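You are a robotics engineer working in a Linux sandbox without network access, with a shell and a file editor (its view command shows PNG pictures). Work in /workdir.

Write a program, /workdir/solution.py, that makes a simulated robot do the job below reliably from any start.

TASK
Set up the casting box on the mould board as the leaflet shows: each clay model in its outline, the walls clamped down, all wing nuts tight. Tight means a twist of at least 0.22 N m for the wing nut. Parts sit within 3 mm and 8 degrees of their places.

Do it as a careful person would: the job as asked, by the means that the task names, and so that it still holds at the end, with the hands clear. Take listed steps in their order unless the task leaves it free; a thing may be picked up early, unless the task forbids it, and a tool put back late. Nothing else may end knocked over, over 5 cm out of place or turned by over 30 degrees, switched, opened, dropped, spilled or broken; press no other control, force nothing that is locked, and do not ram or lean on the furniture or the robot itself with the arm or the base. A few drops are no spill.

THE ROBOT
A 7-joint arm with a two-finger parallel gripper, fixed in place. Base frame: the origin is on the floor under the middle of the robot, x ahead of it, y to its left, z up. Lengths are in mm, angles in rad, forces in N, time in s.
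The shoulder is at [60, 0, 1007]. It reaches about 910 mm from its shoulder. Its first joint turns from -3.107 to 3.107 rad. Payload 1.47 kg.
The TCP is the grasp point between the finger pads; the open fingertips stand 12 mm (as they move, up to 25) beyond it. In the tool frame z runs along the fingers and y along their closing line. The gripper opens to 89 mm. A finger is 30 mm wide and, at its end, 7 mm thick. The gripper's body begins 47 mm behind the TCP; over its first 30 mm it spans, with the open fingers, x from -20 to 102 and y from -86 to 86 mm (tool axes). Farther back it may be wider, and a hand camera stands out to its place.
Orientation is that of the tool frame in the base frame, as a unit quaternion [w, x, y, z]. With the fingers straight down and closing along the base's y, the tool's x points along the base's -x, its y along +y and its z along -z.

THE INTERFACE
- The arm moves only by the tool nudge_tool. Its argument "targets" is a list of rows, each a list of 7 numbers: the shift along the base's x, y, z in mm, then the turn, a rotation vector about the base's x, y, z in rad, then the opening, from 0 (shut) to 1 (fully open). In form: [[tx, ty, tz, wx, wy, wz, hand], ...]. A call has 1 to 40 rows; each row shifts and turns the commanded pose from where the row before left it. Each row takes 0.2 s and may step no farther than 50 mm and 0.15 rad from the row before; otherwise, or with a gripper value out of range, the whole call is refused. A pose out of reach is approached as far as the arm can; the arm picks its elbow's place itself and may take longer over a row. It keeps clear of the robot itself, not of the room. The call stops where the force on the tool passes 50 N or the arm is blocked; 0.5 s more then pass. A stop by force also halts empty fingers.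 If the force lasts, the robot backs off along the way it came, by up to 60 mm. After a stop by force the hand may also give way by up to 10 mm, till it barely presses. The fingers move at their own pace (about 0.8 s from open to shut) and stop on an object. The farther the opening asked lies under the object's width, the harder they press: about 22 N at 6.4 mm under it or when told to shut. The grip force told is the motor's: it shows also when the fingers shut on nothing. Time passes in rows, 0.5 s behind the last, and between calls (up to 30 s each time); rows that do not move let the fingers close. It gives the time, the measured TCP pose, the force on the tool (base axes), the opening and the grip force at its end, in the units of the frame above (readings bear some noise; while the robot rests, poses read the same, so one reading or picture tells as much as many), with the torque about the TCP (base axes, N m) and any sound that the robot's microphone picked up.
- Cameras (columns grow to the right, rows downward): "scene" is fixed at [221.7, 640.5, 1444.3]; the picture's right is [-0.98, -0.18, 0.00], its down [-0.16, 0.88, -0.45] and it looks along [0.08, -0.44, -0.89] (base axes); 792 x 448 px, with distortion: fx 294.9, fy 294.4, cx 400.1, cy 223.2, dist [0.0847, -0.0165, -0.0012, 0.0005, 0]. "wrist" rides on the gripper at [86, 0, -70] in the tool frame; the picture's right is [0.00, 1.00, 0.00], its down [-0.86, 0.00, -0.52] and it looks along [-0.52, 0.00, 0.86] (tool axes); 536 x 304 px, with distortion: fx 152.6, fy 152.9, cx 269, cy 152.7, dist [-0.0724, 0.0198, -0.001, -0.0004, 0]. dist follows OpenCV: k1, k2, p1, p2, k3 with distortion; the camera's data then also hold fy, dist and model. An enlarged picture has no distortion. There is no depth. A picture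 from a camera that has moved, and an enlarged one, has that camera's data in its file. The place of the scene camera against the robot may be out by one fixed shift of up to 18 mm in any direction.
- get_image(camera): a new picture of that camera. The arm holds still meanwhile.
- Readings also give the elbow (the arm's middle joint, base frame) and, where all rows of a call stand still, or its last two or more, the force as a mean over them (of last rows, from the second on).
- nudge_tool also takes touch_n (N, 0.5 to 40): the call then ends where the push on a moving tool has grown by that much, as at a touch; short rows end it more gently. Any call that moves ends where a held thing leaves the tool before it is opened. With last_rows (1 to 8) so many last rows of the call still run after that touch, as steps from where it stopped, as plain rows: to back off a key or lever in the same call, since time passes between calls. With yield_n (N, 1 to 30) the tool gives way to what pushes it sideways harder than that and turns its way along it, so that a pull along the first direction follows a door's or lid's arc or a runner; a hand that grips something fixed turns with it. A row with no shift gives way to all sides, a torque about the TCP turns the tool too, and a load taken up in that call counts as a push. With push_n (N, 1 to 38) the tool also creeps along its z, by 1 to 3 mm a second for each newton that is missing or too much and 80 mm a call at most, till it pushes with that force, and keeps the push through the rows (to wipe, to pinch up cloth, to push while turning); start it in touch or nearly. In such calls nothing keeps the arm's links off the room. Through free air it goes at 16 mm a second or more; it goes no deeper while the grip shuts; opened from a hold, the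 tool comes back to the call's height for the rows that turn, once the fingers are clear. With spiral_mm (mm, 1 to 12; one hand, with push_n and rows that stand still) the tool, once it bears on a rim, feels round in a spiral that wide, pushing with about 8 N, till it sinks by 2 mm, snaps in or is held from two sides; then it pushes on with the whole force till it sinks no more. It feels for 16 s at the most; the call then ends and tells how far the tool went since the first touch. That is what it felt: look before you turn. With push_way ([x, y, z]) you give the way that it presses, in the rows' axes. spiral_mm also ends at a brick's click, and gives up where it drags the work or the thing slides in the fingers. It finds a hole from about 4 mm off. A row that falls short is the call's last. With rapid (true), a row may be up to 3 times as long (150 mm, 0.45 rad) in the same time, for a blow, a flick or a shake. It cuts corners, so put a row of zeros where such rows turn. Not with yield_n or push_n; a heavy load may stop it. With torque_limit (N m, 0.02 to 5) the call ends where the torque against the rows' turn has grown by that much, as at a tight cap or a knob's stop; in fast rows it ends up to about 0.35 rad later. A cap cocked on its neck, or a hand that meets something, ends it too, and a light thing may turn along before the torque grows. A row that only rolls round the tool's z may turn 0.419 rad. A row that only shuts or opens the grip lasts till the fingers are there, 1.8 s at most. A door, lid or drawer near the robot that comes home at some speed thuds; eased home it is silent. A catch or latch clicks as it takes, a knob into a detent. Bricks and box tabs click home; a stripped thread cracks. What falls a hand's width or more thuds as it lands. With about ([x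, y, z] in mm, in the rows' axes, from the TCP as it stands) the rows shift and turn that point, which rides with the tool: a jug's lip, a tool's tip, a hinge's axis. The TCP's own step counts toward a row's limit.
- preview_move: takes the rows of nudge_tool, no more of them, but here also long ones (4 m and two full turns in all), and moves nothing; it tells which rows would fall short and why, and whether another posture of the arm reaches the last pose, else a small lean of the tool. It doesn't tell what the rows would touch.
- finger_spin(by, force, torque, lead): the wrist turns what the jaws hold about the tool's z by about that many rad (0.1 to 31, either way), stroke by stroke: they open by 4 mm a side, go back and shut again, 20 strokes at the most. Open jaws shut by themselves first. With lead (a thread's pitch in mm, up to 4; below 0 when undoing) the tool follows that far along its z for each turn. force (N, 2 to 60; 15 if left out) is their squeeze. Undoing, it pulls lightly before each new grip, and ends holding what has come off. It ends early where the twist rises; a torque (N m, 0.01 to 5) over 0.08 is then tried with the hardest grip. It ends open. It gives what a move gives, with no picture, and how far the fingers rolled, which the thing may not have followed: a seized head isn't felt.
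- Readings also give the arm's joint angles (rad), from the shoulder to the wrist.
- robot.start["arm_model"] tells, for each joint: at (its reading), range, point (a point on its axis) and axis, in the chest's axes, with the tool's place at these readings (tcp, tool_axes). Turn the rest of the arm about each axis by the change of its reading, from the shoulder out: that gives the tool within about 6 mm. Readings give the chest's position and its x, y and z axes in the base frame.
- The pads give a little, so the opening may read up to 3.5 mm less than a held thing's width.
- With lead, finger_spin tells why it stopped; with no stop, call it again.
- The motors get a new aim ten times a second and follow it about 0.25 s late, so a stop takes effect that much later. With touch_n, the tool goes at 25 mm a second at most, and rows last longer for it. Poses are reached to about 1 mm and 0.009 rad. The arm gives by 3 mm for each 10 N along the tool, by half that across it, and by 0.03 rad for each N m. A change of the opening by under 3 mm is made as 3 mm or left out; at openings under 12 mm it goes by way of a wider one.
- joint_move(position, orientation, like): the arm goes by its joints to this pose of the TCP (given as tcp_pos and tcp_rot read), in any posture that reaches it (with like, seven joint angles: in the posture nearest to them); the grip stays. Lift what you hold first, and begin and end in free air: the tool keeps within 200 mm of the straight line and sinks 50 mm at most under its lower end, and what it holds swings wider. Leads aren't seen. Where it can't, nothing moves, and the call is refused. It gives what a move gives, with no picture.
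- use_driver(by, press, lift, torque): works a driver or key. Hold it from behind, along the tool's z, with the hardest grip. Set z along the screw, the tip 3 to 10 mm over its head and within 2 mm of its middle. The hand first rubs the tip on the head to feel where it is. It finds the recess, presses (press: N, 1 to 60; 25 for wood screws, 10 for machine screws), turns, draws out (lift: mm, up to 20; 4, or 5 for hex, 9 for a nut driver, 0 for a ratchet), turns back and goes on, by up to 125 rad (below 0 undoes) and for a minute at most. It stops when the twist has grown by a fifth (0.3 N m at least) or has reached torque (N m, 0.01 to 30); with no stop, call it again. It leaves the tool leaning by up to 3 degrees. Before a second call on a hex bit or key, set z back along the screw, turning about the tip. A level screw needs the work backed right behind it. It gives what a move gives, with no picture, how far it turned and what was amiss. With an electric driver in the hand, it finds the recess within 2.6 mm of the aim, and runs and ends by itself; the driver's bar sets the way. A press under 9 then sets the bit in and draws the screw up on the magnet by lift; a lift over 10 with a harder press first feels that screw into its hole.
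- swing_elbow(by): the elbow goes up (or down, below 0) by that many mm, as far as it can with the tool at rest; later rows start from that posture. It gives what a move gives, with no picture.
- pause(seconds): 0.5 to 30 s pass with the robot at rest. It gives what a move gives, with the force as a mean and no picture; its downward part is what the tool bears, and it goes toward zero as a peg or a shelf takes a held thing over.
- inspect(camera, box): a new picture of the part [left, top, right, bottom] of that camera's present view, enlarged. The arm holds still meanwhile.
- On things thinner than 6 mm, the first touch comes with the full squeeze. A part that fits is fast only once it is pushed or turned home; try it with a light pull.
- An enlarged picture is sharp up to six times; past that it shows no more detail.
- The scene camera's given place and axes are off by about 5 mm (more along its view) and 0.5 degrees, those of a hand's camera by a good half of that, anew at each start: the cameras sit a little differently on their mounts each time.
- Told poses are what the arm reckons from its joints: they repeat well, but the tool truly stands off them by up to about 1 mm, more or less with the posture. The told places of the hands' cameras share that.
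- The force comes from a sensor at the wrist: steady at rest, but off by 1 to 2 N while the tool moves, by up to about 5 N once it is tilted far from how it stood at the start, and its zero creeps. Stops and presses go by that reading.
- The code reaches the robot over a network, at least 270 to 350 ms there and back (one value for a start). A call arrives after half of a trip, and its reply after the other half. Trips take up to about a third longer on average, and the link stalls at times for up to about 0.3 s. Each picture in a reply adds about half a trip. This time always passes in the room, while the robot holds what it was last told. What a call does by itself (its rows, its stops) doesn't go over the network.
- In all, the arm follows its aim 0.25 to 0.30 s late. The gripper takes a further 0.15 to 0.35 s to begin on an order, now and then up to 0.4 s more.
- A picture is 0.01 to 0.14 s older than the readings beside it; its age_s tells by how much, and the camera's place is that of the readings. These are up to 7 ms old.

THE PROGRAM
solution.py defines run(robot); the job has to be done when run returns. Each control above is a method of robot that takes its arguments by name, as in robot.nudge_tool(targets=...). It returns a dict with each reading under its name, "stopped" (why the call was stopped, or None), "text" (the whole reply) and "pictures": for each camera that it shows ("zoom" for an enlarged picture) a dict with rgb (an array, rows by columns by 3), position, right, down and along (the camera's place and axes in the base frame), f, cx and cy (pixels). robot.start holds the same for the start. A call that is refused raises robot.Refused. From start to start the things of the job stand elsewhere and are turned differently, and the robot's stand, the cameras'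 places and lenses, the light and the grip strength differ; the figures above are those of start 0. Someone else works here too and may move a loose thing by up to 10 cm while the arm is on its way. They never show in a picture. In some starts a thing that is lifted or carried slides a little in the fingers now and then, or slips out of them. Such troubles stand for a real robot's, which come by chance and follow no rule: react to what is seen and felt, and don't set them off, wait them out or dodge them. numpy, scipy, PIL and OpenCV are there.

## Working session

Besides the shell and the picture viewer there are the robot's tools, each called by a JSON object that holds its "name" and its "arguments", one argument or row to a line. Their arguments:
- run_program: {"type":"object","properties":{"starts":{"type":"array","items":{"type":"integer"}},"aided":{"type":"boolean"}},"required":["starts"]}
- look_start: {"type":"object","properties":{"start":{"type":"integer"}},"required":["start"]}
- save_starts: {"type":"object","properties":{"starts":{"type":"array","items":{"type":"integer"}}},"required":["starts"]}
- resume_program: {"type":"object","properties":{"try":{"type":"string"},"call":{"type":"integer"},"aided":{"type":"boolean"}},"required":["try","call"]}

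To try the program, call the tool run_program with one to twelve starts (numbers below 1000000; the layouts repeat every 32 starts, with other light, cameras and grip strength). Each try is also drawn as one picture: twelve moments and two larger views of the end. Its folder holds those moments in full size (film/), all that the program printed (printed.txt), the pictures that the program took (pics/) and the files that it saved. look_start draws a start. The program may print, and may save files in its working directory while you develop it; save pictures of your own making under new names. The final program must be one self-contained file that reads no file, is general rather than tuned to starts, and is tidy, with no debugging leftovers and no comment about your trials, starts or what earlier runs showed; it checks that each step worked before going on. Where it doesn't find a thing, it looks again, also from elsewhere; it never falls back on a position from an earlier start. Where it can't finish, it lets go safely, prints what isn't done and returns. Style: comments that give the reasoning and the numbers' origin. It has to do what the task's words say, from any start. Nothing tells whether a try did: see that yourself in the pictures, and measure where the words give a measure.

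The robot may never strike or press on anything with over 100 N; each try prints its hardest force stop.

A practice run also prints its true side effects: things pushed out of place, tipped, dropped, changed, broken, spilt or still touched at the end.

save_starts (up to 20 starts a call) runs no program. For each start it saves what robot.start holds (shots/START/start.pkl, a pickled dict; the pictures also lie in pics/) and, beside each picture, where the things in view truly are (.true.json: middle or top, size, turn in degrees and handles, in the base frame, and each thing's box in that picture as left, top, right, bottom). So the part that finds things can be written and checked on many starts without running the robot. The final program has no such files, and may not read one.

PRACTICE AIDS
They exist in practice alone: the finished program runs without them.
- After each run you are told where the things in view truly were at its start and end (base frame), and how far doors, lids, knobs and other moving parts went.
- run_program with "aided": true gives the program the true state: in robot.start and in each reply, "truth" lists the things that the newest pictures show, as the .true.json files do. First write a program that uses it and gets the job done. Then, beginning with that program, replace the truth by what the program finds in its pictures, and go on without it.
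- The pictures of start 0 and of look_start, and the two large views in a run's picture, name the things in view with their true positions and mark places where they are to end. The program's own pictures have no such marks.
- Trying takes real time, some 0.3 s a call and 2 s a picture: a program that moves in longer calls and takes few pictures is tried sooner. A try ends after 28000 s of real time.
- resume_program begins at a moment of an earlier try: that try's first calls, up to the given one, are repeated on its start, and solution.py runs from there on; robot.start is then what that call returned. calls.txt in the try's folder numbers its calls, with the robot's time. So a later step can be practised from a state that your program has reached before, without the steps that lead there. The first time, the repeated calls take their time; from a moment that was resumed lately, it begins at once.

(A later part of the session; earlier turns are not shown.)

```bash
cd /workdir && cat dev/p7.py dev/p8.py
```

```text
# ---------------------------------------------------------------------------
# Knowing where things are.
# ---------------------------------------------------------------------------
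RACK_FLOOR = 6.0    # the walls stand that far above the table
# The table is surveyed in tiles of 430 x 340 mm round the board; the second set lies across the first's seams.
TILE_HALF = (215, 170)
TILES = ([(0, 250), (-400, 250), (-400, -60), (0, -60), (400, -60), (400, 280)],
         [(500, 100), (250, -100), (250, 150), (200, 300), (-200, 300), (-250, 100), (-250, -100), (-520, 100)])
# Large things are identified first, so that parts of them aren't taken for small ones.
SURVEY_ORDER = (["leaflet"], ["tub"], ["long wall"], ["short wall"], ["bar"], list(MODELS), ["nut"], ["washer"])


class Finder(Worker):
    def find_board(self):
        """Finds the board, and from several views of it the hand camera's true place."""
        arm = self.arm
        arm.set_gap(FULL_GAP)
        # The arm may start above the ceiling, with its wrist at the end stop and its elbow to one side.
        height = min(arm.T[2, 3], self.ceiling - 295)
        self.rise(height - arm.T[2, 3])
        arm.straighten(self.tool_pose(arm.T[:3, 3], 0))
        score, board = max((spot_board(Picture(data), arm.shoulder, 800) for data in self.pictures.values()),
                           key=lambda found: found[0])
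        for bearing in (0.3, 1.0, -0.4, 1.7):
            if score > 0.6:
                self.bench = Bench(board, arm.shoulder)
                self.go_to_view(board[:3, 3], 260, out=0.12)
                guesses = [board @ flat(0, 0, z, yaw + half) for z in range(-24, 25, 12)
                           for yaw in np.radians(range(-4, 5, 2)) for half in (0, np.pi)]
                picture = self.look(box(OUTLINES.point, board, 36))
                fit = fit_outlines(picture, guesses, 36)
                if fit.support > 0.7:
                    return self.calibrate(picture, fit.T)
            # The arm may hide the board: look again, with both cameras, with the arm elsewhere.
            arm.move(arm.cartesian([bearing, 380, height, 0, 0, 0]))
            views = [Picture(arm.robot.get_image(camera=name)["pictures"][name]) for name in self.pictures]
            score, board = max((spot_board(view, arm.shoulder, 800) for view in views), key=lambda found: found[0])
        raise Failed("the mould board wasn't found")

    def calibrate(self, picture, board):
        pictures, boards = [picture], [board]
        board = flat(*board[:3, 3], yaw_of(board))
        self.bench = Bench(board, self.arm.shoulder)
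        sideways = unit(np.cross(UP, board[:3, 3] - self.arm.shoulder))
        # Turning the wrist shows the camera's offset, leaning its height, and going sideways its roll.
        for shift, wrist, out, side in ((0, 2.3, 0, 0), (0, 1.1, 0, 0.3), (140, 0, 0.1, 0), (0, 0, 0.4, 0),
                                        (-140, 0, 0.1, 0), (0, -1.1, 0, -0.3), (0, -2.3, 0, 0), (0, 0, -0.15, 0)):
            T = self.view_pose(board[:3, 3] + shift * sideways, 215, wrist, out, side)
            if not self.reaches(T):
                continue
            with contextlib.suppress(NoWay):
                self.travel(T)
                picture = self.look(box(OUTLINES.point, board, 12))
                fit = fit_outlines(picture, [shifted(board, UP * z) for z in (-5, 0, 5)], 15)
                if fit.support > 0.7:
                    pictures.append(picture)
                    boards.append(fit.T)
        self.correction, board, scatter = calibrate(pictures, boards)
        if len(pictures) < 4 or scatter > 0.8:
            raise Failed("the views of the board don't agree")
        self.bench = Bench(board, self.arm.shoulder)

    def missing(self):
        wanted = {"leaflet": 1, "tub": 1, **{kind: len(places) for kind, places in KIT.items()}}
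        kinds = [thing.kind for thing in self.bench.things]
        return [kind for kind, count in wanted.items() for _ in range(count - kinds.count(kind))]

    def levels(self, kind, everywhere):
        """The heights at which a kind of thing is looked for: where it starts, or wherever it may end up."""
        table, board = self.bench.table, self.bench.board[2, 3]
        start = [table + RACK_FLOOR, table] if "wall" in kind else [table]
        if not everywhere or kind not in KIT:
            return start
        return list(dict.fromkeys(start + [board, board + KIT[kind][0][2, 3] + THREAD_START * (kind == "nut")]))

    def identify(self, pictures, frame, half, kinds, keep, least, everywhere, without=None):
        """Things of these kinds that the pictures show beside the known ones, the clearest first."""
        bench, found = self.bench, []
        for level in self.levels(kinds[0], everywhere):
            search = Search(pictures, shifted(frame, UP * (level - frame[2, 3])), half, bench.screens(without))
            raised = level > bench.table + RACK_FLOOR
            for kind in kinds:
                for merit, T in search.find(kind, keep, 0.05 if raised else 0.003):
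                    thing = Thing(kind, T)
                    spot = apply(inv(bench.board), thing.centre)[:2]
                    on_board = (np.abs(spot) < BOARD_HALF).all()
                    # Above the board, only a stud holds a small thing up.
                    upheld = (level <= bench.board[2, 3] or thing.long
                              or np.linalg.norm(spot - STUDS, axis=1).min() < 4)
                    # The tub's outline is so plain that a part of it is enough.
                    if merit > (0.6 if kind == "tub" else least) and on_board == raised and upheld:
                        found.append((merit, thing))
        return [thing for _, thing in sorted(found, key=lambda f: -f[0])]

    def survey(self, tiles, everywhere=False):
        """Looks the table over for whatever isn't on the bench's list."""
        bench, pictures = self.bench, []
        for x, y in tiles:
            tile = bench.board @ flat(x, y, -BOARD_THICK)
            with contextlib.suppress(NoWay):
                self.go_to_view(tile[:3, 3], 300, out=0.36)
                pictures.append(self.look(apply(tile, np.c_[rect(-1, 1, -1, 1) * TILE_HALF, np.zeros(4)])))
        if not pictures:
            raise Failed("the camera can't be brought over the table")
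        for group in SURVEY_ORDER:
            missing = [kind for kind in self.missing() if kind in group]
            if missing:
                keep = 4 + 2 * missing.count(missing[0])
                for thing in self.identify(pictures, bench.board @ flat(0, 130, 0), (660, 375), sorted(set(missing)),
                                           keep, 0.72, everywhere):
                    if thing.kind in self.missing() and self.fits_in(thing):
                        bench.add(thing)
        walls = [thing for thing in bench.loose() if "wall" in thing.kind]
        if walls and not bench.rack:
            x, y, _ = np.mean([wall.centre for wall in walls], axis=0)
            bench.rack = [(RACK, flat(x, y, bench.table, yaw_of(walls[0].T)))]

    def fits_in(self, thing):
        """Whether a newly found thing has its place to itself."""
        x, y, _ = apply(inv(thing.T), self.bench.board[:3, 3])
        if thing.kind == "leaflet" and (-y < abs(x) or apply(inv(self.bench.board), thing.centre)[1] < 0):
            return False    # it stands behind the board and faces it; elsewhere a table's corner looks the same
        inner = apply(thing.T, thing.shape.middle + 0.8 * (thing.shape.point - thing.shape.middle))
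        return not any(other.shape.holds(apply(inv(other.T), inner)).any() for other in self.bench.things)

    def locate(self, thing):
        """Brings a thing's pose up to date by a close look; if it has gone, by wider looks and from other sides."""
        wrist = wrap(self.arm.polar(thing.T @ FINGERS_DOWN)[3] + np.pi / 2, np.pi) if thing.long else 0.0
        close, reach = (210, 20) if thing.long else (150, 25)
        for height, turn, margin in ((close, wrist, reach), (260, 0, 130), (260, 1.5, 160), (260, -1.5, 160)):
            self.go_to_view(thing.centre, height, turn)
            picture = self.look(box(thing.shape.vertices, thing.T, margin))
            for everywhere in (False, True):
                found = self.identify([picture], flat(*thing.centre), [thing.shape.radius + margin] * 2, [thing.kind],
                                      4, 0.75 if thing.long else 0.9, everywhere, thing)
                if found:
                    moved = np.linalg.norm(found[0].centre - thing.centre)
                    thing.T = found[0].T
                    return margin == reach or moved < 3 or self.locate(thing)
        return False

    def find(self, kind, near):
        """A loose thing of this kind, freshly located."""
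        bench = self.bench
        for tiles in (None, *TILES):
            if tiles:
                self.survey(tiles, everywhere=True)
            # What has been missed twice waits until its fellows are out of the way.
            for thing in sorted(bench.loose(kind), key=lambda t: (len(t.bad_grasps) // 2, not upright(t),
                                                                  np.linalg.norm(t.centre - near))):
                if self.locate(thing):
                    return thing
                bench.things.remove(thing)
        raise Failed(f"no {kind} is to be found")


# ---------------------------------------------------------------------------
# Taking things and putting them in their places.
# ---------------------------------------------------------------------------
# How far above its place a part first meets what takes it (a model meets its pegs).
ENTRY = {"long wall": GROOVE_DEPTH, "short wall": WALL_HEIGHT, "bar": STUD_TOP - WALL_TOP,
         "washer": STUD_TOP - WALL_TOP - BAR_THICK, "nut": 10.5, **dict.fromkeys(MODELS, 11.0)}
# In how many turns about the vertical a part fits its place.
SYMMETRY = {**dict.fromkeys(MODELS, 1), "leaf": 2, "long wall": 2, "short wall": 2, "bar": 2, "washer": 8, "nut": 24}
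# A nut that is tipped up this far, to about 30 degrees from upright, falls onto its foot.
# Tipped farther, the wrist would touch the table.
TIPPINGS = np.radians((65, 62, 59))
# Leans of the hand about its closing line and across it, the safest first. Across, one finger stands
# higher than the other: by 5 to 8 mm for the last ones, which is all that the low parts allow.
LEANS = ((0, 0), (0.2, 0), (0.35, 0), (0.5, 0), (0, 0.14), (0.35, 0.14), (0.55, 0.14), (0.7, 0.2))


class Fitter(Finder):
    def choose(self, thing, grasps, goals=()):
        """The best free grasp, and the best of the goals for it, or None."""
        whole = self.bench.heights(6)
        maps = [(self.bench.heights(margin, thing), cost) for margin, cost in ((7, 0), (4, 0.7), (2, 2))]

        def trouble(T, fingers, gap):
            fingers = apply(T, fingers)
            cost = next((cost for heights, cost in maps if heights.room(fingers) > 0.3), np.inf)
            if cost == np.inf or whole.room(self.hand_points(T, gap)) < 4:
                return np.inf
            in_reach = self.reaches(T) and self.reaches(shifted(T, UP * 50))
            return cost + 0.3 * abs(self.arm.polar(T)[3]) if in_reach else np.inf

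        least, best = np.inf, None
        for grasp in sorted(grasps, key=lambda grasp: grasp.cost):
            cost = grasp.cost + trouble(grasp.T, grasp.fingers, grasp.gap) if grasp.cost < least else np.inf
            for goal in (goals or [None]) if cost < least else []:
                total, gap = cost, round(grasp.width + 8)
                if goals:
                    fingers = np.vstack([finger_points(round(grasp.width)), finger_points(gap)])
                    total += trouble(goal @ inv(grasp.hold), fingers, gap)
                if total < least:
                    least, best = total, (grasp, goal)
        return best

    def plan(self, thing):
        """The grasp for a thing's next step and the pose that it leads to (none for a lying nut), or None."""
        kind = thing.kind
        if kind == "nut" and not upright(thing):
            return self.choose(thing, tipping_grasps(thing))
        place = self.bench.board @ next(place for place in KIT[kind] if not self.bench.part_at(kind, place))
        turns = np.linspace(0, 2 * np.pi, SYMMETRY[kind], endpoint=False)
        return self.choose(thing, placing_grasps(thing),
                           [place @ flat(0, 0, THREAD_START * (kind == "nut"), turn) for turn in turns])

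    def pick(self, thing, grasp):
        arm = self.arm
        thing.bad_grasps.append(yaw_of(grasp.T))    # until it has held
        arm.set_gap(grasp.gap)
        height = np.ptp(apply(thing.T, thing.shape.vertices)[:, 2])
        self.travel(shifted(grasp.T, UP * (height - tip_height(thing) + 12)))
        if self.lower(grasp.T, 3.5, 4) > 2.5:
            raise Failed(f"a finger met something on the way down to the {thing.kind}")
        arm.set_gap(0)
        if abs(arm.gap - grasp.width) > 4:
            raise Failed(f"the jaws shut to {arm.gap:.0f} mm, the {thing.kind} measures {grasp.width:.0f}")
        self.held, self.hold, self.width = thing, grasp.hold, arm.gap
        self.rise(30)
        thing.bad_grasps.pop()

    def release(self, play=4.0, rise=60.0):
        self.held = None
        self.arm.set_gap(self.arm.gap + 2 * play)
        if rise:
            self.rise(rise)

    def free_spots(self, poses_at):
        """Tool poses with the held thing on a free part of the table, the nearest first.

        poses_at(point) gives the tool poses to try with the TCP over a point.
        """
        arm, bench, shape = self.arm, self.bench, self.held.shape
        # The wide margin leaves room for the fingers on any side afterwards.
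        wide, near = bench.heights(32, self.held), bench.heights(10, self.held)
        spots = [arm.cartesian([bearing, radius, bench.table + 60, 0, 0, 0])[:3, 3]
                 for radius in range(380, 661, 20) for bearing in np.arange(-1.5, 2.4, 0.05)]
        for spot in sorted(spots, key=lambda spot: np.linalg.norm(spot - arm.T[:3, 3])):
            for T in poses_at(spot) if wide.room(spot[None]) > 59 and bench.on_table([spot], 10) else []:
                T = shifted(T, UP * (bench.table - apply(T @ self.hold, shape.vertices)[:, 2].min()))
                if (wide.room(apply(T @ self.hold, shape.point)) > -1 and near.room(self.hand_points(T, 60)) > 4
                        and bench.on_table(box(shape.vertices, T @ self.hold, 0), 10)):
                    yield T

    def best_spot(self, poses_at):
        """The nearest free spot from which the held thing can make its next step; failing that, the nearest."""
        thing, spots = self.held, list(itertools.islice(self.free_spots(poses_at), 40))
        if not spots:
            raise Failed(f"there is no free spot for the {thing.kind}")
        for T in spots:
            thing.let_go(T @ self.hold, self.bench.table)
            planned = self.plan(thing)
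            # The wrist keeps 0.5 rad in hand, as the thing won't lie just as planned.
            if planned and abs(self.arm.polar(planned[0].T)[3]) < WRIST_LIMIT - 0.5:
                return T
        return spots[0]

    def put_down(self, T, play, rise):
        """From just above T, lowers the held thing until the table takes it, and lets it go."""
        early = self.lower(shifted(T, -UP * 25), 1.5, 2.5) - 25
        if early > 4:    # either something lies there, or the thing hangs lower than thought: another spot will tell
            self.bench.clutter.append((self.held.shape, self.held.T))
            self.hold = inv(self.arm.T) @ shifted(self.held.T, -UP * early)
            raise Failed(f"the {self.held.kind} touched down too early")
        self.held.let_go(self.held.T, self.bench.table)
        self.release(play, rise)

    def set_aside(self):
        """Puts the held thing down where the upright hand reaches it easily."""
        arm = self.arm

        def poses_at(spot):
            swing = arm.polar(flat(*spot) @ FINGERS_DOWN)[0] - arm.polar(arm.T)[0]
            turns = (0, 0.5, -0.5, 1, -1, 1.5, -1.5)
            return filter(self.reaches, (flat(*spot, swing + turn) @ pose(turn=rotvec(arm.T)) for turn in turns))

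        T = self.best_spot(poses_at)
        self.travel(shifted(T, UP * 25))
        self.put_down(T, 7, 60)

    def fetch(self, thing):
        """Moves a thing from where it can't be taken properly, leaning the hand as little as its reach needs."""
        for along, across in LEANS:
            if across and "wall" in thing.kind:    # the jaws would tilt it, and it would topple when let go
                break
            best = self.choose(thing, fetching_grasps(thing, along, across))
            if best:
                self.pick(thing, best[0])
                self.set_aside()
                return True
        return False

    def pushes(self, thing):
        """Free ways to push a thing with the back of a shut finger, as (first tool pose, shift); the plainest first."""
        bench, points, fingers = self.bench, apply(thing.T, thing.shape.point), finger_points(0)
        whole, others = bench.heights(6), bench.heights(1, thing)
        for (along, across), length, turn in itertools.product(
                ((0, 0), (0.25, 0), (0, 0.3), (0.4, 0.4), (0, 0.6)), (45, 75, 105), np.radians(range(0, 360, 15))):
            line = flat(*thing.centre, yaw_of(bench.board) + turn)
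            # The finger, 7 mm thick, comes down 13 mm behind the thing and ends 2 mm above the table.
            x, y, _ = apply(inv(line), points).T
            back = y[np.abs(x) < 30].min() - 20
            way = np.linspace(0, length + 13, 12)[:, None] * line[:3, 1]
            middles = thing.centre + way * length / (length + 13)
            # It may graze what it lies against, so only its inner four fifths need a free way.
            if (others.room((0.8 * (points - thing.centre) + middles[:, None]).reshape(-1, 3)) < -1
                    or not bench.on_table(middles[-1:], 5)):
                continue
            for lean, half in itertools.product(both_ways(along, across), (0, np.pi)):
                T = line @ flat(0, back, 0, half) @ FINGERS_DOWN @ pose(turn=(*lean, 0)) @ pose(-UP * tip_length(0))
                T = shifted(T, UP * (thing.foot + 2 - apply(T, fingers)[:, 2].min()))
                if all(self.reaches(shifted(T, shift)) for shift in (way[0], way[-1], UP * 50)):
                    for start in (shifted(T, offset * line[:3, 0]) for offset in (0, 8, -8, 14, -14)):
                        if all(others.room(apply(start, fingers) + shift) > 0.3
                               and whole.room(self.hand_points(start, 0) + shift) > 4 for shift in way):
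                            yield start, way[-1]
                            break

    def shove(self, thing):
        """Pushes a thing along the table to where the jaws can take it; says whether there was a way."""
        arm = self.arm
        for T, shift in self.pushes(thing):
            start, thing.T = thing.T, shifted(thing.T, shift - 13 * unit(shift))
            if any(self.choose(thing, fetching_grasps(thing, *lean)) for lean in LEANS[:4]):
                end, thing.T = thing.T, start
                arm.set_gap(0)
                self.travel(shifted(T, UP * 40))
                if self.lower(T, 3.5, 4) > 2.5:
                    raise Failed(f"a finger met something behind the {thing.kind}")
                arm.rows([np.r_[shift / 30, 0, 0, 0]] * 30 + [STILL] * 2, touch_n=6)
                thing.T = end
                self.move(shifted(arm.aim, -5 * unit(shift)))
                self.rise(50)
                return True
            thing.T = start
        return False

    def make_way(self, thing):
        """Gets a thing, or else a neighbour that hems it in, onto a free spot."""
        if self.fetch(thing) or "wall" not in thing.kind and self.shove(thing):
            return
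        thing.bad_grasps.append(0.0)
        for other in sorted(self.bench.loose(), key=lambda t: np.linalg.norm(t.centre - thing.centre))[1:4]:
            if "wall" not in other.kind and self.locate(other) and self.fetch(other):
                return
        raise Failed(f"the {thing.kind} can't be taken where it lies")

    def stand_up(self, nut, grasp):
        """Tips a lying nut onto its foot: the hand leans over, in the arm's own plane, and lets it go on the table.

        The hand can't lean far enough for a nut whose axis dips, so that one is first laid level.
        """
        angles = [NUT_DIP] if dipping(nut) else TIPPINGS
        self.pick(nut, grasp)

        def poses_at(spot):
            poses = [self.tool_pose(spot, 0, angle) for angle in angles] if self.arm.radius(spot) > 510 else []
            return [T for T in poses if self.arm.posture(T) is not None]    # nearer in, the elbow would fold up

        tipped = self.best_spot(poses_at)
        above = self.tool_pose(tipped[:3, 3] + UP * 100, 0)
        self.travel(above)
        if abs(self.arm.joints[2]) > 0.1:
            self.arm.straighten(above)
        try:
            self.move(shifted(tipped, UP * 100))
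            self.move(shifted(tipped, UP * 12))
            self.put_down(tipped, 7.5, 0)
        finally:
            self.arm.move(shifted(tipped, UP * 100), 20)
            self.arm.move(above)

    def measure_hold(self):
        """Finds how the held thing really sits in the jaws."""
        thing, tool = self.held, self.arm.T
        shape, axes, expected = thing.shape, tool[:3, :3], tool @ self.hold
        picture = self.look(box(shape.vertices, expected, 14))
        # The jaws square and centre a flat-sided thing; the rest is as the grasp left it.
        firm = (3, 0.3, 0.3, 0.004, 0.01, 0.003) if thing.long else (2.5, 1, 0.7, 0.02, 0.02, 0.1)
        fit = refine(shape, expected, [picture], firm, axes)
        # It may also have slid along the pads, or turned between them.
        pitches, yaws = (np.arange(-0.2, 0.21, 0.02), [0]) if thing.long else [np.arange(-0.3, 0.31, 0.1)] * 2
        pad = pose((0, 0, tip_length(self.width) - 6))
        poses = [tool @ pad @ pose(turn=(0, pitch, yaw)) @ inv(pad) @ self.hold for pitch in pitches for yaw in yaws]
        for guess in sweep(shape, poses, grid(axes[:, 0], axes[:, 2], 14, 8, 1), [picture], 0.7):
            slid = refine(shape, guess, [picture], np.multiply(firm, (1, 1, 4, 1, 4, 1)), axes)
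            if slid.support > fit.support + 0.06:
                fit = slid
        if fit.support < 0.45:
            raise Failed(f"the {thing.kind} doesn't sit in the jaws as it should")
        self.hold = inv(tool) @ fit.T
        return fit

    def take_anew(self, goal, hold):
        """Stands the held wall on the level surface beside its place, and takes it again with this hold.

        The camera sees a held wall edge on, and may miss that it has slid or tilted by a few mm.
        """
        outward = -np.sign(apply(inv(goal), self.bench.board[:3, 3])[1])
        T = goal @ flat(14, 13 * outward, ENTRY[self.held.kind])    # clear of the groove and of all slots
        self.travel(shifted(T @ inv(self.hold), UP * 25))
        self.lower(shifted(T @ inv(self.hold), -UP * 8), 2, 3)
        self.arm.set_gap(self.width + 6)
        self.hold = hold
        self.move(T @ inv(hold))
        self.arm.set_gap(0)

    def seat(self, goal):
        """Lowers the held part into its place, which the height of the hand then tells.

        The fits leave under 1 mm of play, about what the arm is out by. So a part that lands on a rim is
        lifted and tried 0.9 to 1.7 mm aside, each time in a new direction (by the golden angle, 2.4 rad).
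        """
        arm, thing, kind, first_hold = self.arm, self.held, self.held.kind, self.hold
        # A peg or a groove's rim holds a part up by 4 to 6 mm, the top of a stud by 10 mm or more.
        slack = 2.0 if kind in MODELS else 2.5 if "wall" in kind else 4.5
        for attempt in range(3):
            if attempt and "wall" in kind:
                self.take_anew(goal, first_hold)
                self.rise(5)
            else:
                self.travel(shifted(goal @ inv(self.hold), UP * (ENTRY[kind] + (25 if thing.long else 12))))
            self.measure_hold()
            height = ENTRY[kind] + 5
            for probe in range(7):
                radius, angle = 0.9 * probe ** 0.35, 2.4 * (probe + 7 * attempt) - 0.8
                home = goal @ flat(radius * np.cos(angle), radius * np.sin(angle), 0) @ inv(self.hold)
                self.move(shifted(home, UP * height))
                for step, touch in ((2, 3), (1.5, 7)):
                    if height > 0.8:
                        height = self.lower(shifted(home, -UP * 4), step, touch) - 4
                if height <= slack:
                    return
                if height > ENTRY[kind] + 1.5 and not thing.long:
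                    # It hangs lower than thought. A picture tells the direction to it well, but not the distance.
                    sight = self.hold[:3, 3] - self.mount[:3, 3]
                    self.hold, height = shifted(self.hold, sight * (height - ENTRY[kind]) / sight[2]), ENTRY[kind]
                self.rise(3)
                height += 3
            self.rise(max(0, ENTRY[kind] + 12 - height))
        raise Failed(f"the {kind} doesn't go into its place")

    def sits(self, thing, picture=None):
        """Whether a part is seen at its pose, within 2.3 mm and 5 degrees, from here or from another side."""
        for wrist in (None, 0.8, -0.8):
            if wrist:
                self.go_to_view(thing.centre, 210 if thing.long else 150, wrist)
            if wrist or not picture:
                picture = self.look(box(thing.shape.vertices, thing.T, 12))
            fit = refine(thing.shape, thing.T, [picture], (3, 3, 0.2, 0.003, 0.003, 0.1),
                         screens=self.bench.screens(thing))
            off = difference(fit.T, thing.T, np.eye(3))
            if fit.support > 0.5 and np.linalg.norm(off[:3]) < 2.3 and abs(off[5]) < 0.09:
                return True
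        return False

    def clear_hand(self):
        """After any trouble: ends with the jaws empty and above the things."""
        if not self.held:
            self.arm.set_gap(self.arm.gap + 8)
        heights = self.bench.heights(2, self.held)
        self.rise(np.clip(25 - heights.room(self.moving_points(self.arm.T)), 0, 70))
        if self.held:
            self.set_aside()
```

```bash
cd /workdir && cat dev/p9.py dev/chaos_part.py dev/all.py dev/sub.py dev/mkres.py dev/lg.sh dev/t_m.py; cat dev/fake.py
```

```text
# ---------------------------------------------------------------------------
# The wing nuts, and the job as a whole.
# ---------------------------------------------------------------------------
SNUG, TIGHT = 0.15, 0.4    # N m; the job asks for 0.22, and the wrist's reading is good to 0.04
TWIST_RATE = 8.0    # N m for each rad that the hand turns against a seated nut (it feels like 6 to 10)


class Job(Fitter):
    clamped = False

    def grip_nut(self, nut, way=1):
        """The tool pose that takes a nut on its stud by the hub, with the wrist wound back for a turn this way."""
        return min((grasp.T for grasp in hub_grasps(nut)),
                   key=lambda T: (way * self.arm.polar(T)[3] + WRIST_LIMIT) % (2 * np.pi))

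    def regrip(self, nut, way=1):
        """Opens past the wings, winds the wrist back and shuts again."""
        arm, T = self.arm, self.grip_nut(nut, way)
        back = arm.polar(arm.aim)[3] - arm.polar(T)[3]
        count = int(abs(back) / 0.4) + 1    # a row that only rolls may turn 0.419 rad
        steps = [STILL, difference(T @ flat(0, 0, 0, back), arm.aim, np.eye(3))]
        steps += [np.r_[0, 0, 0, 0, 0, back / count]] * count + [STILL] * 2
        arm.rows(steps + [STILL] * 2, [NUT_SPAN + 10] * len(steps) + [0] * 2)
        if arm.stopped or abs(arm.gap - 2 * NUT_HUB) > 4:
            raise Failed("the jaws didn't get hold of a nut on its stud")
        self.hold = inv(T) @ nut.T

    def turn_nut(self, nut, angle, pace, **options):
        """Turns the gripped nut down its thread (up, below 0), in strokes; says whether the twist stopped it."""
        arm, way = self.arm, np.sign(angle)
        while way * angle > 0.01:
            stroke = min(way * angle, WRIST_LIMIT - way * arm.polar(arm.aim)[3])
            if stroke < min(way * angle, 1.0):
                self.regrip(nut, way)
                continue
            start, wrist = arm.aim @ self.hold, arm.polar(arm.aim)[3]
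            turns = way * np.linspace(0, stroke, int(stroke / pace) + 2)[1:]
            arm.follow([start @ flat(0, 0, -PITCH * a / 2 / np.pi, -a) @ inv(self.hold) for a in turns], **options)
            turned = arm.polar(arm.aim)[3] - wrist
            nut.T = nut.T @ flat(0, 0, -PITCH * turned / 2 / np.pi, -turned)
            if arm.stopped:
                return True
            angle -= turned
        return False

    def reach_nut(self, nut):
        """Looks how a nut stands on its stud, and brings the open jaws down beside the flats of its wings."""
        self.arm.set_gap(NUT_SPAN + 10)
        self.travel(shifted(self.grip_nut(nut), UP * 32))
        picture, screens = self.look(box(nut.shape.vertices, nut.T, 14)), self.bench.screens(nut)
        poses = [nut.T @ flat(0, 0, 0, yaw) for yaw in np.arange(-1.6, 1.6, 0.08)]
        fit = max((refine(nut.shape, T, [picture], (0.4, 0.4, 2, 0.003, 0.003, 0.1), screens=screens)
                   for T in sweep(nut.shape, poses, grid(UP, UP, 8, 0, 1), [picture], 0.7, screens)),
                  key=lambda fit: fit.support)
        if fit.support < 0.5:
            nut.T = nut.T @ flat(0, 0, 0, 1.0)    # so that the next look comes from another side
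            raise Failed("a nut isn't seen on its stud")
        nut.T = flat(*nut.T[:2, 3], fit.T[2, 3], yaw_of(fit.T))
        if self.lower(self.grip_nut(nut), 4, 4) > 2.5:
            raise Failed("a finger met something beside a nut")

    def screw_on(self, place):
        """Starts a nut that rests on its stud's thread, and runs it down to 1 mm above its washer."""
        arm, nut, seat = self.arm, self.bench.part_at("nut", place), (self.bench.board @ place)[2, 3]
        self.reach_nut(nut)
        nut.T[2, 3] = min(nut.T[2, 3], seat + THREAD_START)
        for _ in range(6):
            self.regrip(nut)
            # The arm gives by 2.5 mm under 5 N: so much it presses while turning, and then pulls.
            arm.move(shifted(arm.aim, -UP * 2.5))
            self.turn_nut(nut, WRIST_LIMIT - arm.polar(arm.aim)[3], 0.14, torque_limit=SNUG)
            low = arm.T[2, 3]
            arm.move(shifted(arm.aim, UP * 5.5))
            caught = arm.T[2, 3] - low < 1.5
            arm.move(shifted(arm.aim, UP * (low - arm.aim[2, 3])))
            nut.T[2, 3] = (arm.aim @ self.hold)[2, 3]
            if caught:
                self.turn_nut(nut, max(0, nut.T[2, 3] - seat - 1) / PITCH * 2 * np.pi, 0.4, torque_limit=SNUG)
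                self.release(8)
                return True
        raise Failed("a nut doesn't take the thread")

    def tighten(self, place, twist, undo=0.0):
        """Turns a nut until it withstands a twist while the hand rests, and then back by undo.

        The jaws take the hub, and when that slips they come up against the flats of the wings.
        """
        arm, nut, seat = self.arm, self.bench.part_at("nut", place), (self.bench.board @ place)[2, 3]
        self.reach_nut(nut)
        zero = arm.torque[2]
        self.regrip(nut)
        for _ in range(120):    # the bar gives: the last 0.3 N m may take 2 rad
            felt = arm.torque[2] - zero
            if felt >= twist or nut.T[2, 3] < seat - 3:
                break
            if felt < 0.05 and not self.turn_nut(nut, np.pi, 0.1, torque_limit=0.13):
                continue
            # A stop lets the twist go again, so the rest is done in steps that can't overshoot by much.
            self.turn_nut(nut, (twist + 0.1 - felt) / TWIST_RATE, 0.04)
        if felt < twist:
            raise Failed("a nut turns on without getting tight")
        if nut.T[2, 3] > seat + 3:    # a picture tells the height within 1.2 mm
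            raise Failed("a nut has jammed above its washer")
        if undo:
            self.turn_nut(nut, -undo, 0.14)
        self.release(8)
        return True

    def clamp(self):
        """Tightens the two nuts of each bar by turns.

        A bar rocks on its wall: the first nut levers the far end up until the second nut stops it.
        So the first is eased again, by the 0.8 rad that the wings have between the jaws and 1 rad
        more, which lets the second bring the bar down level. The last round proves that all four hold.
        """
        places = KIT["nut"]
        for first, second in (places[::2], places[1::2]):
            self.persist(self.tighten, first, SNUG, 1.8)
            for place in (second, first):
                self.persist(self.tighten, place, TIGHT)
        for place in places[::-1]:
            self.persist(self.tighten, place, TIGHT)
        self.clamped = True

    def install(self, kind, place):
        """Takes a part one step toward its place; says whether it is there."""
        if self.bench.part_at(kind, place):
            return True
        entry = self.bench.board @ place @ flat(0, 0, THREAD_START * (kind == "nut"))
        thing = self.find(kind, entry[:3, 3])
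        if kind == "nut" and np.linalg.norm(thing.T[:3, 3] - entry[:3, 3]) < 5:    # it has dropped onto its stud
            thing.T, thing.placed = flat(*entry[:3, 3], yaw_of(thing.T)), True
            return True
        grasp, goal = self.plan(thing) or (None, None)
        if not grasp:
            self.make_way(thing)
        elif goal is None:
            self.stand_up(thing, grasp)
        else:
            self.pick(thing, grasp)
            self.seat(goal)
            thing.T = goal
            self.release(rise=100 if thing.long else 60)
            if not self.sits(thing):
                raise Failed(f"the {kind} isn't seen in its place")
            thing.placed = True
        return thing.placed

    def persist(self, step, *arguments):
        """Repeats a step until it says that it is done, freeing the hand after any trouble."""
        trouble = None
        for _ in range(12):
            try:
                if trouble:
                    self.clear_hand()
                    trouble = None
                if step(*arguments):
                    return
            except Failed as failure:
                trouble = failure
                print(f"Trying again: {trouble}.")
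        raise trouble or Failed("a part can't be brought to where the hand can take it")

    def assemble(self, kinds):
        for kind in kinds:
            for place in KIT[kind]:
                self.persist(self.install, kind, place)
                if kind == "nut":
                    self.persist(self.screw_on, place)

    def review_models(self):
        """Says whether all models are still in their outlines; any that isn't is put in again."""
        board = self.bench.board
        self.arm.set_gap(FULL_GAP)
        self.go_to_view(board[:3, 3], 230, out=0.17)
        picture = self.look(box(OUTLINES.point, board, 12))
        models = [thing for thing in self.bench.things if thing.kind in MODELS]
        for model in models:
            model.placed = model.placed and self.sits(model, picture)
        if all(model.placed for model in models):
            return True
        self.assemble(MODELS)
        return False

    def run(self):
        self.find_board()
        for tiles in TILES:
            if self.missing():
                self.survey(tiles)
        self.assemble(MODELS)
        self.persist(self.review_models)
        self.assemble(KIT)
        self.clamp()
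        self.persist(self.review_models)    # this also leaves the open hand well above the box

    def give_up(self, trouble):
        """Lets go safely and tells what is left to do."""
        left = ["everything"]
        if self.bench:
            with contextlib.suppress(Failed):
                self.clear_hand()
            if self.held:    # there was no way to a free spot: it goes down gently where it is
                with contextlib.suppress(Failed):
                    self.lower(flat(0, 0, self.bench.table), 4, 3)
                    self.release()
            counts = {kind: sum(not self.bench.part_at(kind, place) for place in KIT[kind]) for kind in KIT}
            left = [f"placing {count} x {kind}" for kind, count in counts.items() if count]
            left += ["tightening the nuts"] * (not self.clamped)
        print(f"Stopped, because {trouble}. Not done: {', '.join(left) or 'the last check'}.")


def run(robot):
    job = Job(robot)
    try:
        job.run()
        print("The casting box is set up and clamped.")
    except Failed as trouble:
        job.give_up(trouble)


# ---- practice only: lets go of parts in mid carry ----
_C=dict(armed=None,done=set(),rng=None)
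_seat0=Job.seat
def _seat(s,goal):
    key=(s.held.kind,tuple(goal[:2,3].round()))
    if key not in _C['done'] and _C['rng'].random()<_P.get(s.held.kind,_P['model']):
        _C['armed']=s
    _C['done'].add(key)
    try: return _seat0(s,goal)
    finally: _C['armed']=None
Job.seat=_seat
_rows0=Arm.rows
def _rows(a,steps,gaps=None,**o):
    j=_C['armed']
    if j is None or gaps: return _rows0(a,steps,gaps,**o)
    _C['armed']=None
    k=int(_C['rng'].integers(0,max(1,min(len(steps)-2,_ROWS))))
    steps=steps[:k+4]; g=a.gap+14
    _rows0(a,steps,[0]*k+[g]*(len(steps)-k))
    _rows0(a,[STILL]*2,[0]*2)
    a.stopped='the held thing left the tool'; a.aim=a.T
    _log('CHAOS drop',j.held.kind,'row',k,'at',apply(inv(j.bench.board),a.T[:3,3]))
Arm.rows=_rows
def _persist(self,step,*arguments):
    trouble=None;fails=0
    for _ in range(12):
        try:
            if trouble:
                self.clear_hand();trouble=None
            if step(*arguments): return
        except Failed as failure:
            trouble=failure;fails+=1+2*('to be found' in str(failure))
            if fails>4: break
    raise trouble or Failed('too many steps')
Job.persist=_persist
def _chaos(j):
    for kind in KIT:
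        for place in KIT[kind]:
            try: j.persist(j.install,kind,place)
            except Failed as e:
                _log('CHAOS LOST',kind,e);print('LOST',kind,e)
                with contextlib.suppress(Failed):
                    j.clear_hand();j.go_to_view(j.bench.board[:3,3],300,out=0.2);j.look(box(BOARD.vertices,j.bench.board,200))
                if kind not in MODELS and kind!='nut' and kind!='washer': return
                if kind=='washer': KIT['nut']=[p for p in KIT['nut'] if j.bench.part_at('washer',p)];break
                if kind=='nut': return
def _run(robot):
    j=Job(robot);_C['rng']=np.random.default_rng(int(abs(j.pictures['wrist']['rgb'].astype(int).sum()))%100000)
    j.find_board()
    for tiles in TILES:
        if j.missing(): j.survey(tiles)
    _chaos(j)
import pickle,sys,json,glob,time,os
_here=os.path.dirname(os.path.abspath(__file__))
for _f in sorted(glob.glob(_here+'/p[0-9].py')): exec(compile(open(_f).read(),_f,'exec'))
from mont import mont
np.set_printoptions(precision=2,suppress=True,linewidth=200)
def draw(pic,items,screens=(),k=2,crop=None):
    im=cv2.resize(pic.rgb[...,::-1],None,fx=k,fy=k,interpolation=cv2.INTER_CUBIC)
    for sh,T in items:
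        s=sh.edges_seen(T,pic,screens)
        for u in (pic.project(apply(T,sh.point[s]))+.5)*k-.5: cv2.circle(im,(int(round(u[0])),int(round(u[1]))),1 if k>1 else 0,(0,255,0),-1)
    if crop: im=im[:,crop[0]*k:crop[1]*k]
    return im
def truth(n):
    out={}
    for f in glob.glob('shots/%d/pics/*.true.json'%n):
        for t in json.load(open(f))['things']: out[(t['name'],tuple(t['centre']))]=t
    return list(out.values())
def sub(f,*pairs):
    s=open(f'/workdir/dev/{f}.py').read()
    for a,b in zip(pairs[::2],pairs[1::2]):
        if isinstance(a,tuple):
            assert s.count(a[0])==1,(f,a,s.count(a[0]));i=s.index(a[0]);s=s[:i]+b+s[s.index(a[1],i):]
        else:
            assert s.count(a)==1,(f,a,s.count(a));s=s.replace(a,b)
    open(f'/workdir/dev/{f}.py','w').write(s)
"""python3 dev/mkres.py RUN KEY [extra.py] : builds solution.py that resumes from a saved state"""
import sys,pickle,base64,re,subprocess,glob
run,key=sys.argv[1],sys.argv[2]
tr=pickle.load(open(f'runs/{run}/trace.pkl','rb'))
print(list(tr['states']))
st=tr['states'][key if key=='survey' else int(key)]
if 'pictures' not in st:
    n=int(re.search(r'start(\d+)',run).group(1))
    s=pickle.load(open(f'shots/{n}/start.pkl','rb'))
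    st['pictures']={k:{a:b for a,b in v.items() if a!='rgb'} for k,v in s['pictures'].items()}
blob=base64.b64encode(pickle.dumps(st)).decode()
src=f'''
import base64
_ST=pickle.loads(base64.b64decode("{blob}"))
def _restore(robot):
    j=Job.__new__(Job);j.arm=Arm(robot);s=_ST
    j.pictures={{k:dict(v,rgb=np.zeros((304,536,3) if k=='wrist' else (448,792,3),np.uint8)) for k,v in s['pictures'].items()}}
    j.mount,j.correction,j.ceiling=s['mount'],s['c'],s['ceiling'];j.held=j.hold=j.width=None
    j.bench=Bench(s['B'],j.arm.shoulder)
    for k,T,pl in s['things']:
        t=Thing(k,T);t.placed=pl;j.bench.add(t)
    j.bench.rack=[(RACK,T) for T in s['rack']];j.bench.ground=s['ground'];j.arm.aim=s['aim'];j.arm.hand=s['hand']
    _S['calls']={key if key!='survey' else 0}
    return j
def _main(j): j.assemble(KIT);j.clamp();j.persist(j.review_models)
def _run(robot):
    try: _main(_restore(robot))
    except Failed as e: print('Not done:',e)
'''
if len(sys.argv)>3: src+=open(sys.argv[3]).read()
parts=''.join(open(f).read() for f in sorted(glob.glob('dev/p[0-9].py')))
open('solution.py','w').write(parts+open('dev/dbg.py').read()+src)
subprocess.run('python3 -c "import solution"',shell=True)
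# sh dev/lg.sh RUN FROM TO : compact log
awk -v a=$2 -v b=$3 '$1>=a && $1<=b' runs/$1/log.txt | cut -c1-170 | awk '/ lower -?[0-9]/{n++; printf "%s%s", $4, " "; next} {if(n)print ""; n=0; print}'
from tr import *
run=sys.argv[1];a,b=map(int,sys.argv[2:4])
tr=load(run)
ims=[label(s['rgb'][...,::-1].copy(),s['call']) for s in tr['shots'] if a<=s['call']<=b]
print(len(ims))
sheet(ims[:12],3)
"""python3 dev/fake.py a b : planning only, with a perfect robot, on mixed layouts"""
from tr import *
LAY=[]
for f in sorted(glob.glob('runs/*/trace.pkl')):
    if os.path.basename(os.path.dirname(f))>='016' and os.path.basename(os.path.dirname(f))<'022':
        st=pickle.load(open(f,'rb'))['states'].get('survey')
        if st and len(st['things'])>=21:
            th=[(k,inv(st['B'])@T) for k,T,_ in st['things']]
            if not any(k=='tub' for k,_ in th): th.append(('tub',flat(401,379,-18)))
            LAY.append((f.split('/')[1],th,[inv(st['B'])@T for T in st['rack']]))
BO=pickle.load(open('dev/boards.pkl','rb'))
class FArm(Arm):
    want=None;n=0
    def call(s,c,**k):
        s.stopped=None
        if c=='joint_move': return
        T=s.aim
        for r in k['targets']:
            assert np.linalg.norm(r[:3])<=50 and np.linalg.norm(r[3:6])<=(0.419 if np.linalg.norm(r[3:5])<1e-3 and np.linalg.norm(r[:3])<2 else 0.15),r
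            T=stepped(T,np.array(r[:6]),np.eye(3));s.n+=1
        s.T=T;s.gap=max(r[6]*FULL_GAP,s.want if r[6]==0 else 0)
class FJob(Job):
    def __init__(s,r):
        Job.__init__(s,r);s.arm=FArm(r);s.arm.joints[2]=0;s.log=[]
    def look(s,p): return None
    def find(s,k,n):
        s.last=s.bench.loose(k)[0];s.last=Job.find(s,k,n);return s.last
    def locate(s,t):
        wrist = wrap(s.arm.polar(t.T @ FINGERS_DOWN)[3] + np.pi / 2, np.pi) if t.long else 0.0
        s.go_to_view(t.centre,210 if t.long else 150,wrist);return True
    def pick(s,t,g): s.arm.want=g.width;Job.pick(s,t,g)
    def set_aside(s): s.log.append('aside '+s.held.kind);Job.set_aside(s)
    def measure_hold(s): pass
    def shove(s,t): s.arm.want=0;r=Job.shove(s,t);s.log.append(f'shove {t.kind} {r}');return r
    def sits(s,*a): return True
    def lower(s,T,step,touch):
        up={2.5:25,3:4,7:4}.get(touch,0);return Job.lower(s,shifted(T,UP*up),step,touch)+up
    def screw_on(s,p):
        nut=s.bench.part_at('nut',p);s.arm.want=16;s.arm.set_gap(52);s.travel(shifted(s.grip_nut(nut),UP*32));s.lower(s.grip_nut(nut),4,4);s.regrip(nut);s.turn_nut(nut,33,.4);s.release(8);return True
    def tighten(s,p,*a):
        nut=s.bench.part_at('nut',p);s.arm.set_gap(52);s.travel(shifted(s.grip_nut(nut),UP*32));s.lower(s.grip_nut(nut),4,4);s.regrip(nut);s.turn_nut(nut,1,.4);s.release(8);return True
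import builtins
builtins.print,_p=lambda *a,**k:None if str(a[0]).startswith('Trying') else _p(*a,**k),print
for i in (range(*map(int,sys.argv[1:3])) if sys.argv[1]!='-' else map(int,sys.argv[2:])):
    n=i%20;name,th,rack=LAY[(i*7+i//20)%len(LAY)]
    if i>=1000: name,th,rack=LAY[i-1000];n=int(name.split('start')[1])%32
    class R: pass
    r=R();r.start=pickle.load(open(f'shots/{n}/start.pkl','rb'));r.Refused=KeyError
    j=FJob(r);B=BO[n][0];yaw=yaw_of(B)
    if np.cos(yaw+1.18)<0: yaw+=np.pi
    B=flat(*B[:2,3],758,yaw);j.bench=Bench(B,j.arm.shoulder);t0=time.time()
    try:
        j.arm.T=j.arm.aim=j.view_pose(B[:3,3],215,0,-.15 if j.reaches(j.view_pose(B[:3,3],215,0,-.15)) else 0)
        for x,y in TILES[0]+TILES[1]:
            try: j.go_to_view((B@flat(x,y,-18))[:3,3],300,out=.36)
            except NoWay: j.log.append(f'tile {x} {y}')
        for k,T in th: j.bench.add(Thing(k,B@T))
        j.bench.rack=[(RACK,B@T) for T in rack]
        j.assemble(MODELS);j.persist(j.review_models);j.assemble(KIT);j.clamp();j.persist(j.review_models);res='ok'
    except Failed as e:
        t=j.last;res='FAILED '+str(e)+str((t.kind,round(j.arm.radius(t.centre)),apply(inv(B),t.centre).round().tolist(),round(np.degrees(yaw_of(inv(B)@t.T)))))
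        h=j.bench.heights(1);im=cv2.cvtColor((255-((h.map-740)>1)*60-(h.map-740).clip(0,150)).astype(np.uint8),cv2.COLOR_GRAY2BGR)
        cv2.circle(im,tuple((t.centre[:2]-h.corner).astype(int)),30,(0,0,255),3);cv2.imwrite(f'/tmp/fail{i}.png',label(cv2.resize(im[400:1900,900:][::-1],None,fx=.3,fy=.3,interpolation=cv2.INTER_AREA),i))
    print(i,n,name,res,j.log[:8],'rows',j.arm.n,'%.0fs'%(time.time()-t0),flush=True)
```

```bash
cd /workdir && ls runs | tr '\n' ' '; echo; for r in runs/02[1-6]_*; do echo "== $r"; grep -h "FAILED" $r/log.txt 2>/dev/null | cut -c1-110 | head -8; done | head -120
```

```text
002_start0 003_start0 004_start0 005_start0 006_start0 007_start0 008_start0 009_start0 010_start0 011_start0 012_start0 013_start0 014_start0 014_start14 014_start4 015_start0 015_start14 015_start4 016_start11 016_start14 017_start0 018_start0 019_start0 020_start0 021_start1 021_start2 021_start3 021_start4 021_start5 021_start6 021_start7 021_start8 022_start2 022_start3 022_start4 022_start5 022_start6 022_start7 023_start10 023_start11 023_start12 023_start13 023_start3 023_start5 023_start8 023_start9 024_start13 025_start10 026_start13 026_start14 026_start15 026_start16 026_start17 026_start18 026_start19 026_start5 027_start32 027_start33 027_start34 027_start35 027_start36 027_start37 027_start38 027_start39 
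== runs/021_start1
== runs/021_start2
== runs/021_start3
== runs/021_start4
== runs/021_start5
== runs/021_start6
== runs/021_start7
== runs/021_start8
== runs/022_start2
 248  541   FAILED the long wall doesn't go into its place
 354  727   FAILED the long wall doesn't go into its place
 482  984   FAILED the bar slipped out of the fingers
 526 1106   FAILED the jaws shut to 0 mm, the bar measures 24
 632 1367   FAILED the nut slipped out of the fingers
 706 1576   FAILED the jaws shut to 16 mm, the nut measures 20
 786 1801   FAILED the jaws shut to 14 mm, the nut measures 42
 798 1827   FAILED the jaws shut to 16 mm, the nut measures 20
== runs/022_start3
 241  544   FAILED the long wall doesn't go into its place
 256  585   FAILED the long wall slipped out of the fingers
 358  764   FAILED the long wall doesn't go into its place
 361  775   FAILED the long wall touched down too early
 394  857   FAILED the long wall slipped out of the fingers
 496 1032   FAILED the long wall doesn't go into its place
 499 1045   FAILED the long wall touched down too early
 604 1230   FAILED the long wall doesn't go into its place
== runs/022_start4
  28   69   FAILED the robot refused a move (it found no way there; nothing moved)
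 363  950   FAILED the nut has turned in the fingers
 366  958   FAILED the nut slipped out of the fingers
== runs/022_start5
 225  449   FAILED the long wall doesn't go into its place
 330  623   FAILED the long wall doesn't go into its place
 418  811   FAILED the short wall slipped out of the fingers
 625 1298   FAILED the nut slipped out of the fingers
 630 1310   FAILED the robot refused a move (it found no way there; nothing moved)
 644 1343   FAILED the robot refused a move (it found no way there; nothing moved)
 837 1754   FAILED the nut doesn't go into its place
 890 1898   FAILED the robot refused a move (it found no way there; nothing moved)
== runs/022_start6
  56  155   FAILED the bear slipped out of the fingers
== runs/022_start7
 189  472   FAILED the bar slipped out of the fingers
 308  780   FAILED the nut slipped out of the fingers
== runs/023_start10
 266  665   FAILED the jaws shut to 0 mm, the washer measures 22
== runs/023_start11
 304  778   FAILED the jaws shut to 0 mm, the washer measures 22
== runs/023_start12
 199  505   FAILED the bar slipped out of the fingers
== runs/023_start13
  63  181   FAILED the jaws shut to 0 mm, the pig measures 47
 138  345   FAILED the long wall slipped out of the fingers
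 370  939   FAILED the nut slipped out of the fingers
 577 1523   FAILED no nut is to be found
 610 1616   FAILED no nut is to be found
 653 1750   FAILED no nut is to be found
 686 1827   FAILED no nut is to be found
 719 1918   FAILED no nut is to be found
== runs/023_start3
 377  994   FAILED the nut slipped out of the fingers
 456 1218   FAILED the nut slipped out of the fingers
== runs/023_start5
  70  182   FAILED the jaws shut to 0 mm, the pig measures 47
 410 1033   FAILED the robot refused a move (it found no way there; nothing moved)
 447 1132   FAILED the nut slipped out of the fingers
 540 1392   FAILED the nut slipped out of the fingers
 584 1496   FAILED no nut is to be found
 624 1609   FAILED no nut is to be found
 704 1846   FAILED no nut is to be found
 744 1957   FAILED no nut is to be found
== runs/023_start8
 216  544   FAILED the arm didn't arrive: it fell short
== runs/023_start9
  24   64   FAILED the robot refused a move (it found no way there; nothing moved)
== runs/024_start13
== runs/025_start10
== runs/026_start13
 227  556   FAILED the jaws shut to 0 mm, the washer measures 22
 480 1268   FAILED the nut slipped out of the fingers
== runs/026_start14
 544 1455   FAILED the nut slipped out of the fingers
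== runs/026_start15
 309  787   FAILED the nut slipped out of the fingers
 503 1358   FAILED the nut slipped out of the fingers
== runs/026_start16
 233  574   FAILED the washer slipped out of the fingers
 505 1331   FAILED the nut has turned in the fingers
== runs/026_start17
 232  603   FAILED a finger met something on the way down to the washer
== runs/026_start18
  30   71   FAILED the robot refused a move (it found no way there; nothing moved)
  56  164   FAILED the jaws shut to 0 mm, the bear measures 46
== runs/026_start19
 466 1188   FAILED the nut slipped out of the fingers
 566 1469   FAILED the nut slipped out of the fingers
== runs/026_start5
  57  152   FAILED the bear slipped out of the fingers
 453 1083   FAILED the robot refused a move (it found no way there; nothing moved)
 484 1167   FAILED the nut has turned in the fingers
 487 1175   FAILED the nut has turned in the fingers
 501 1209   FAILED the nut slipped out of the fingers
```

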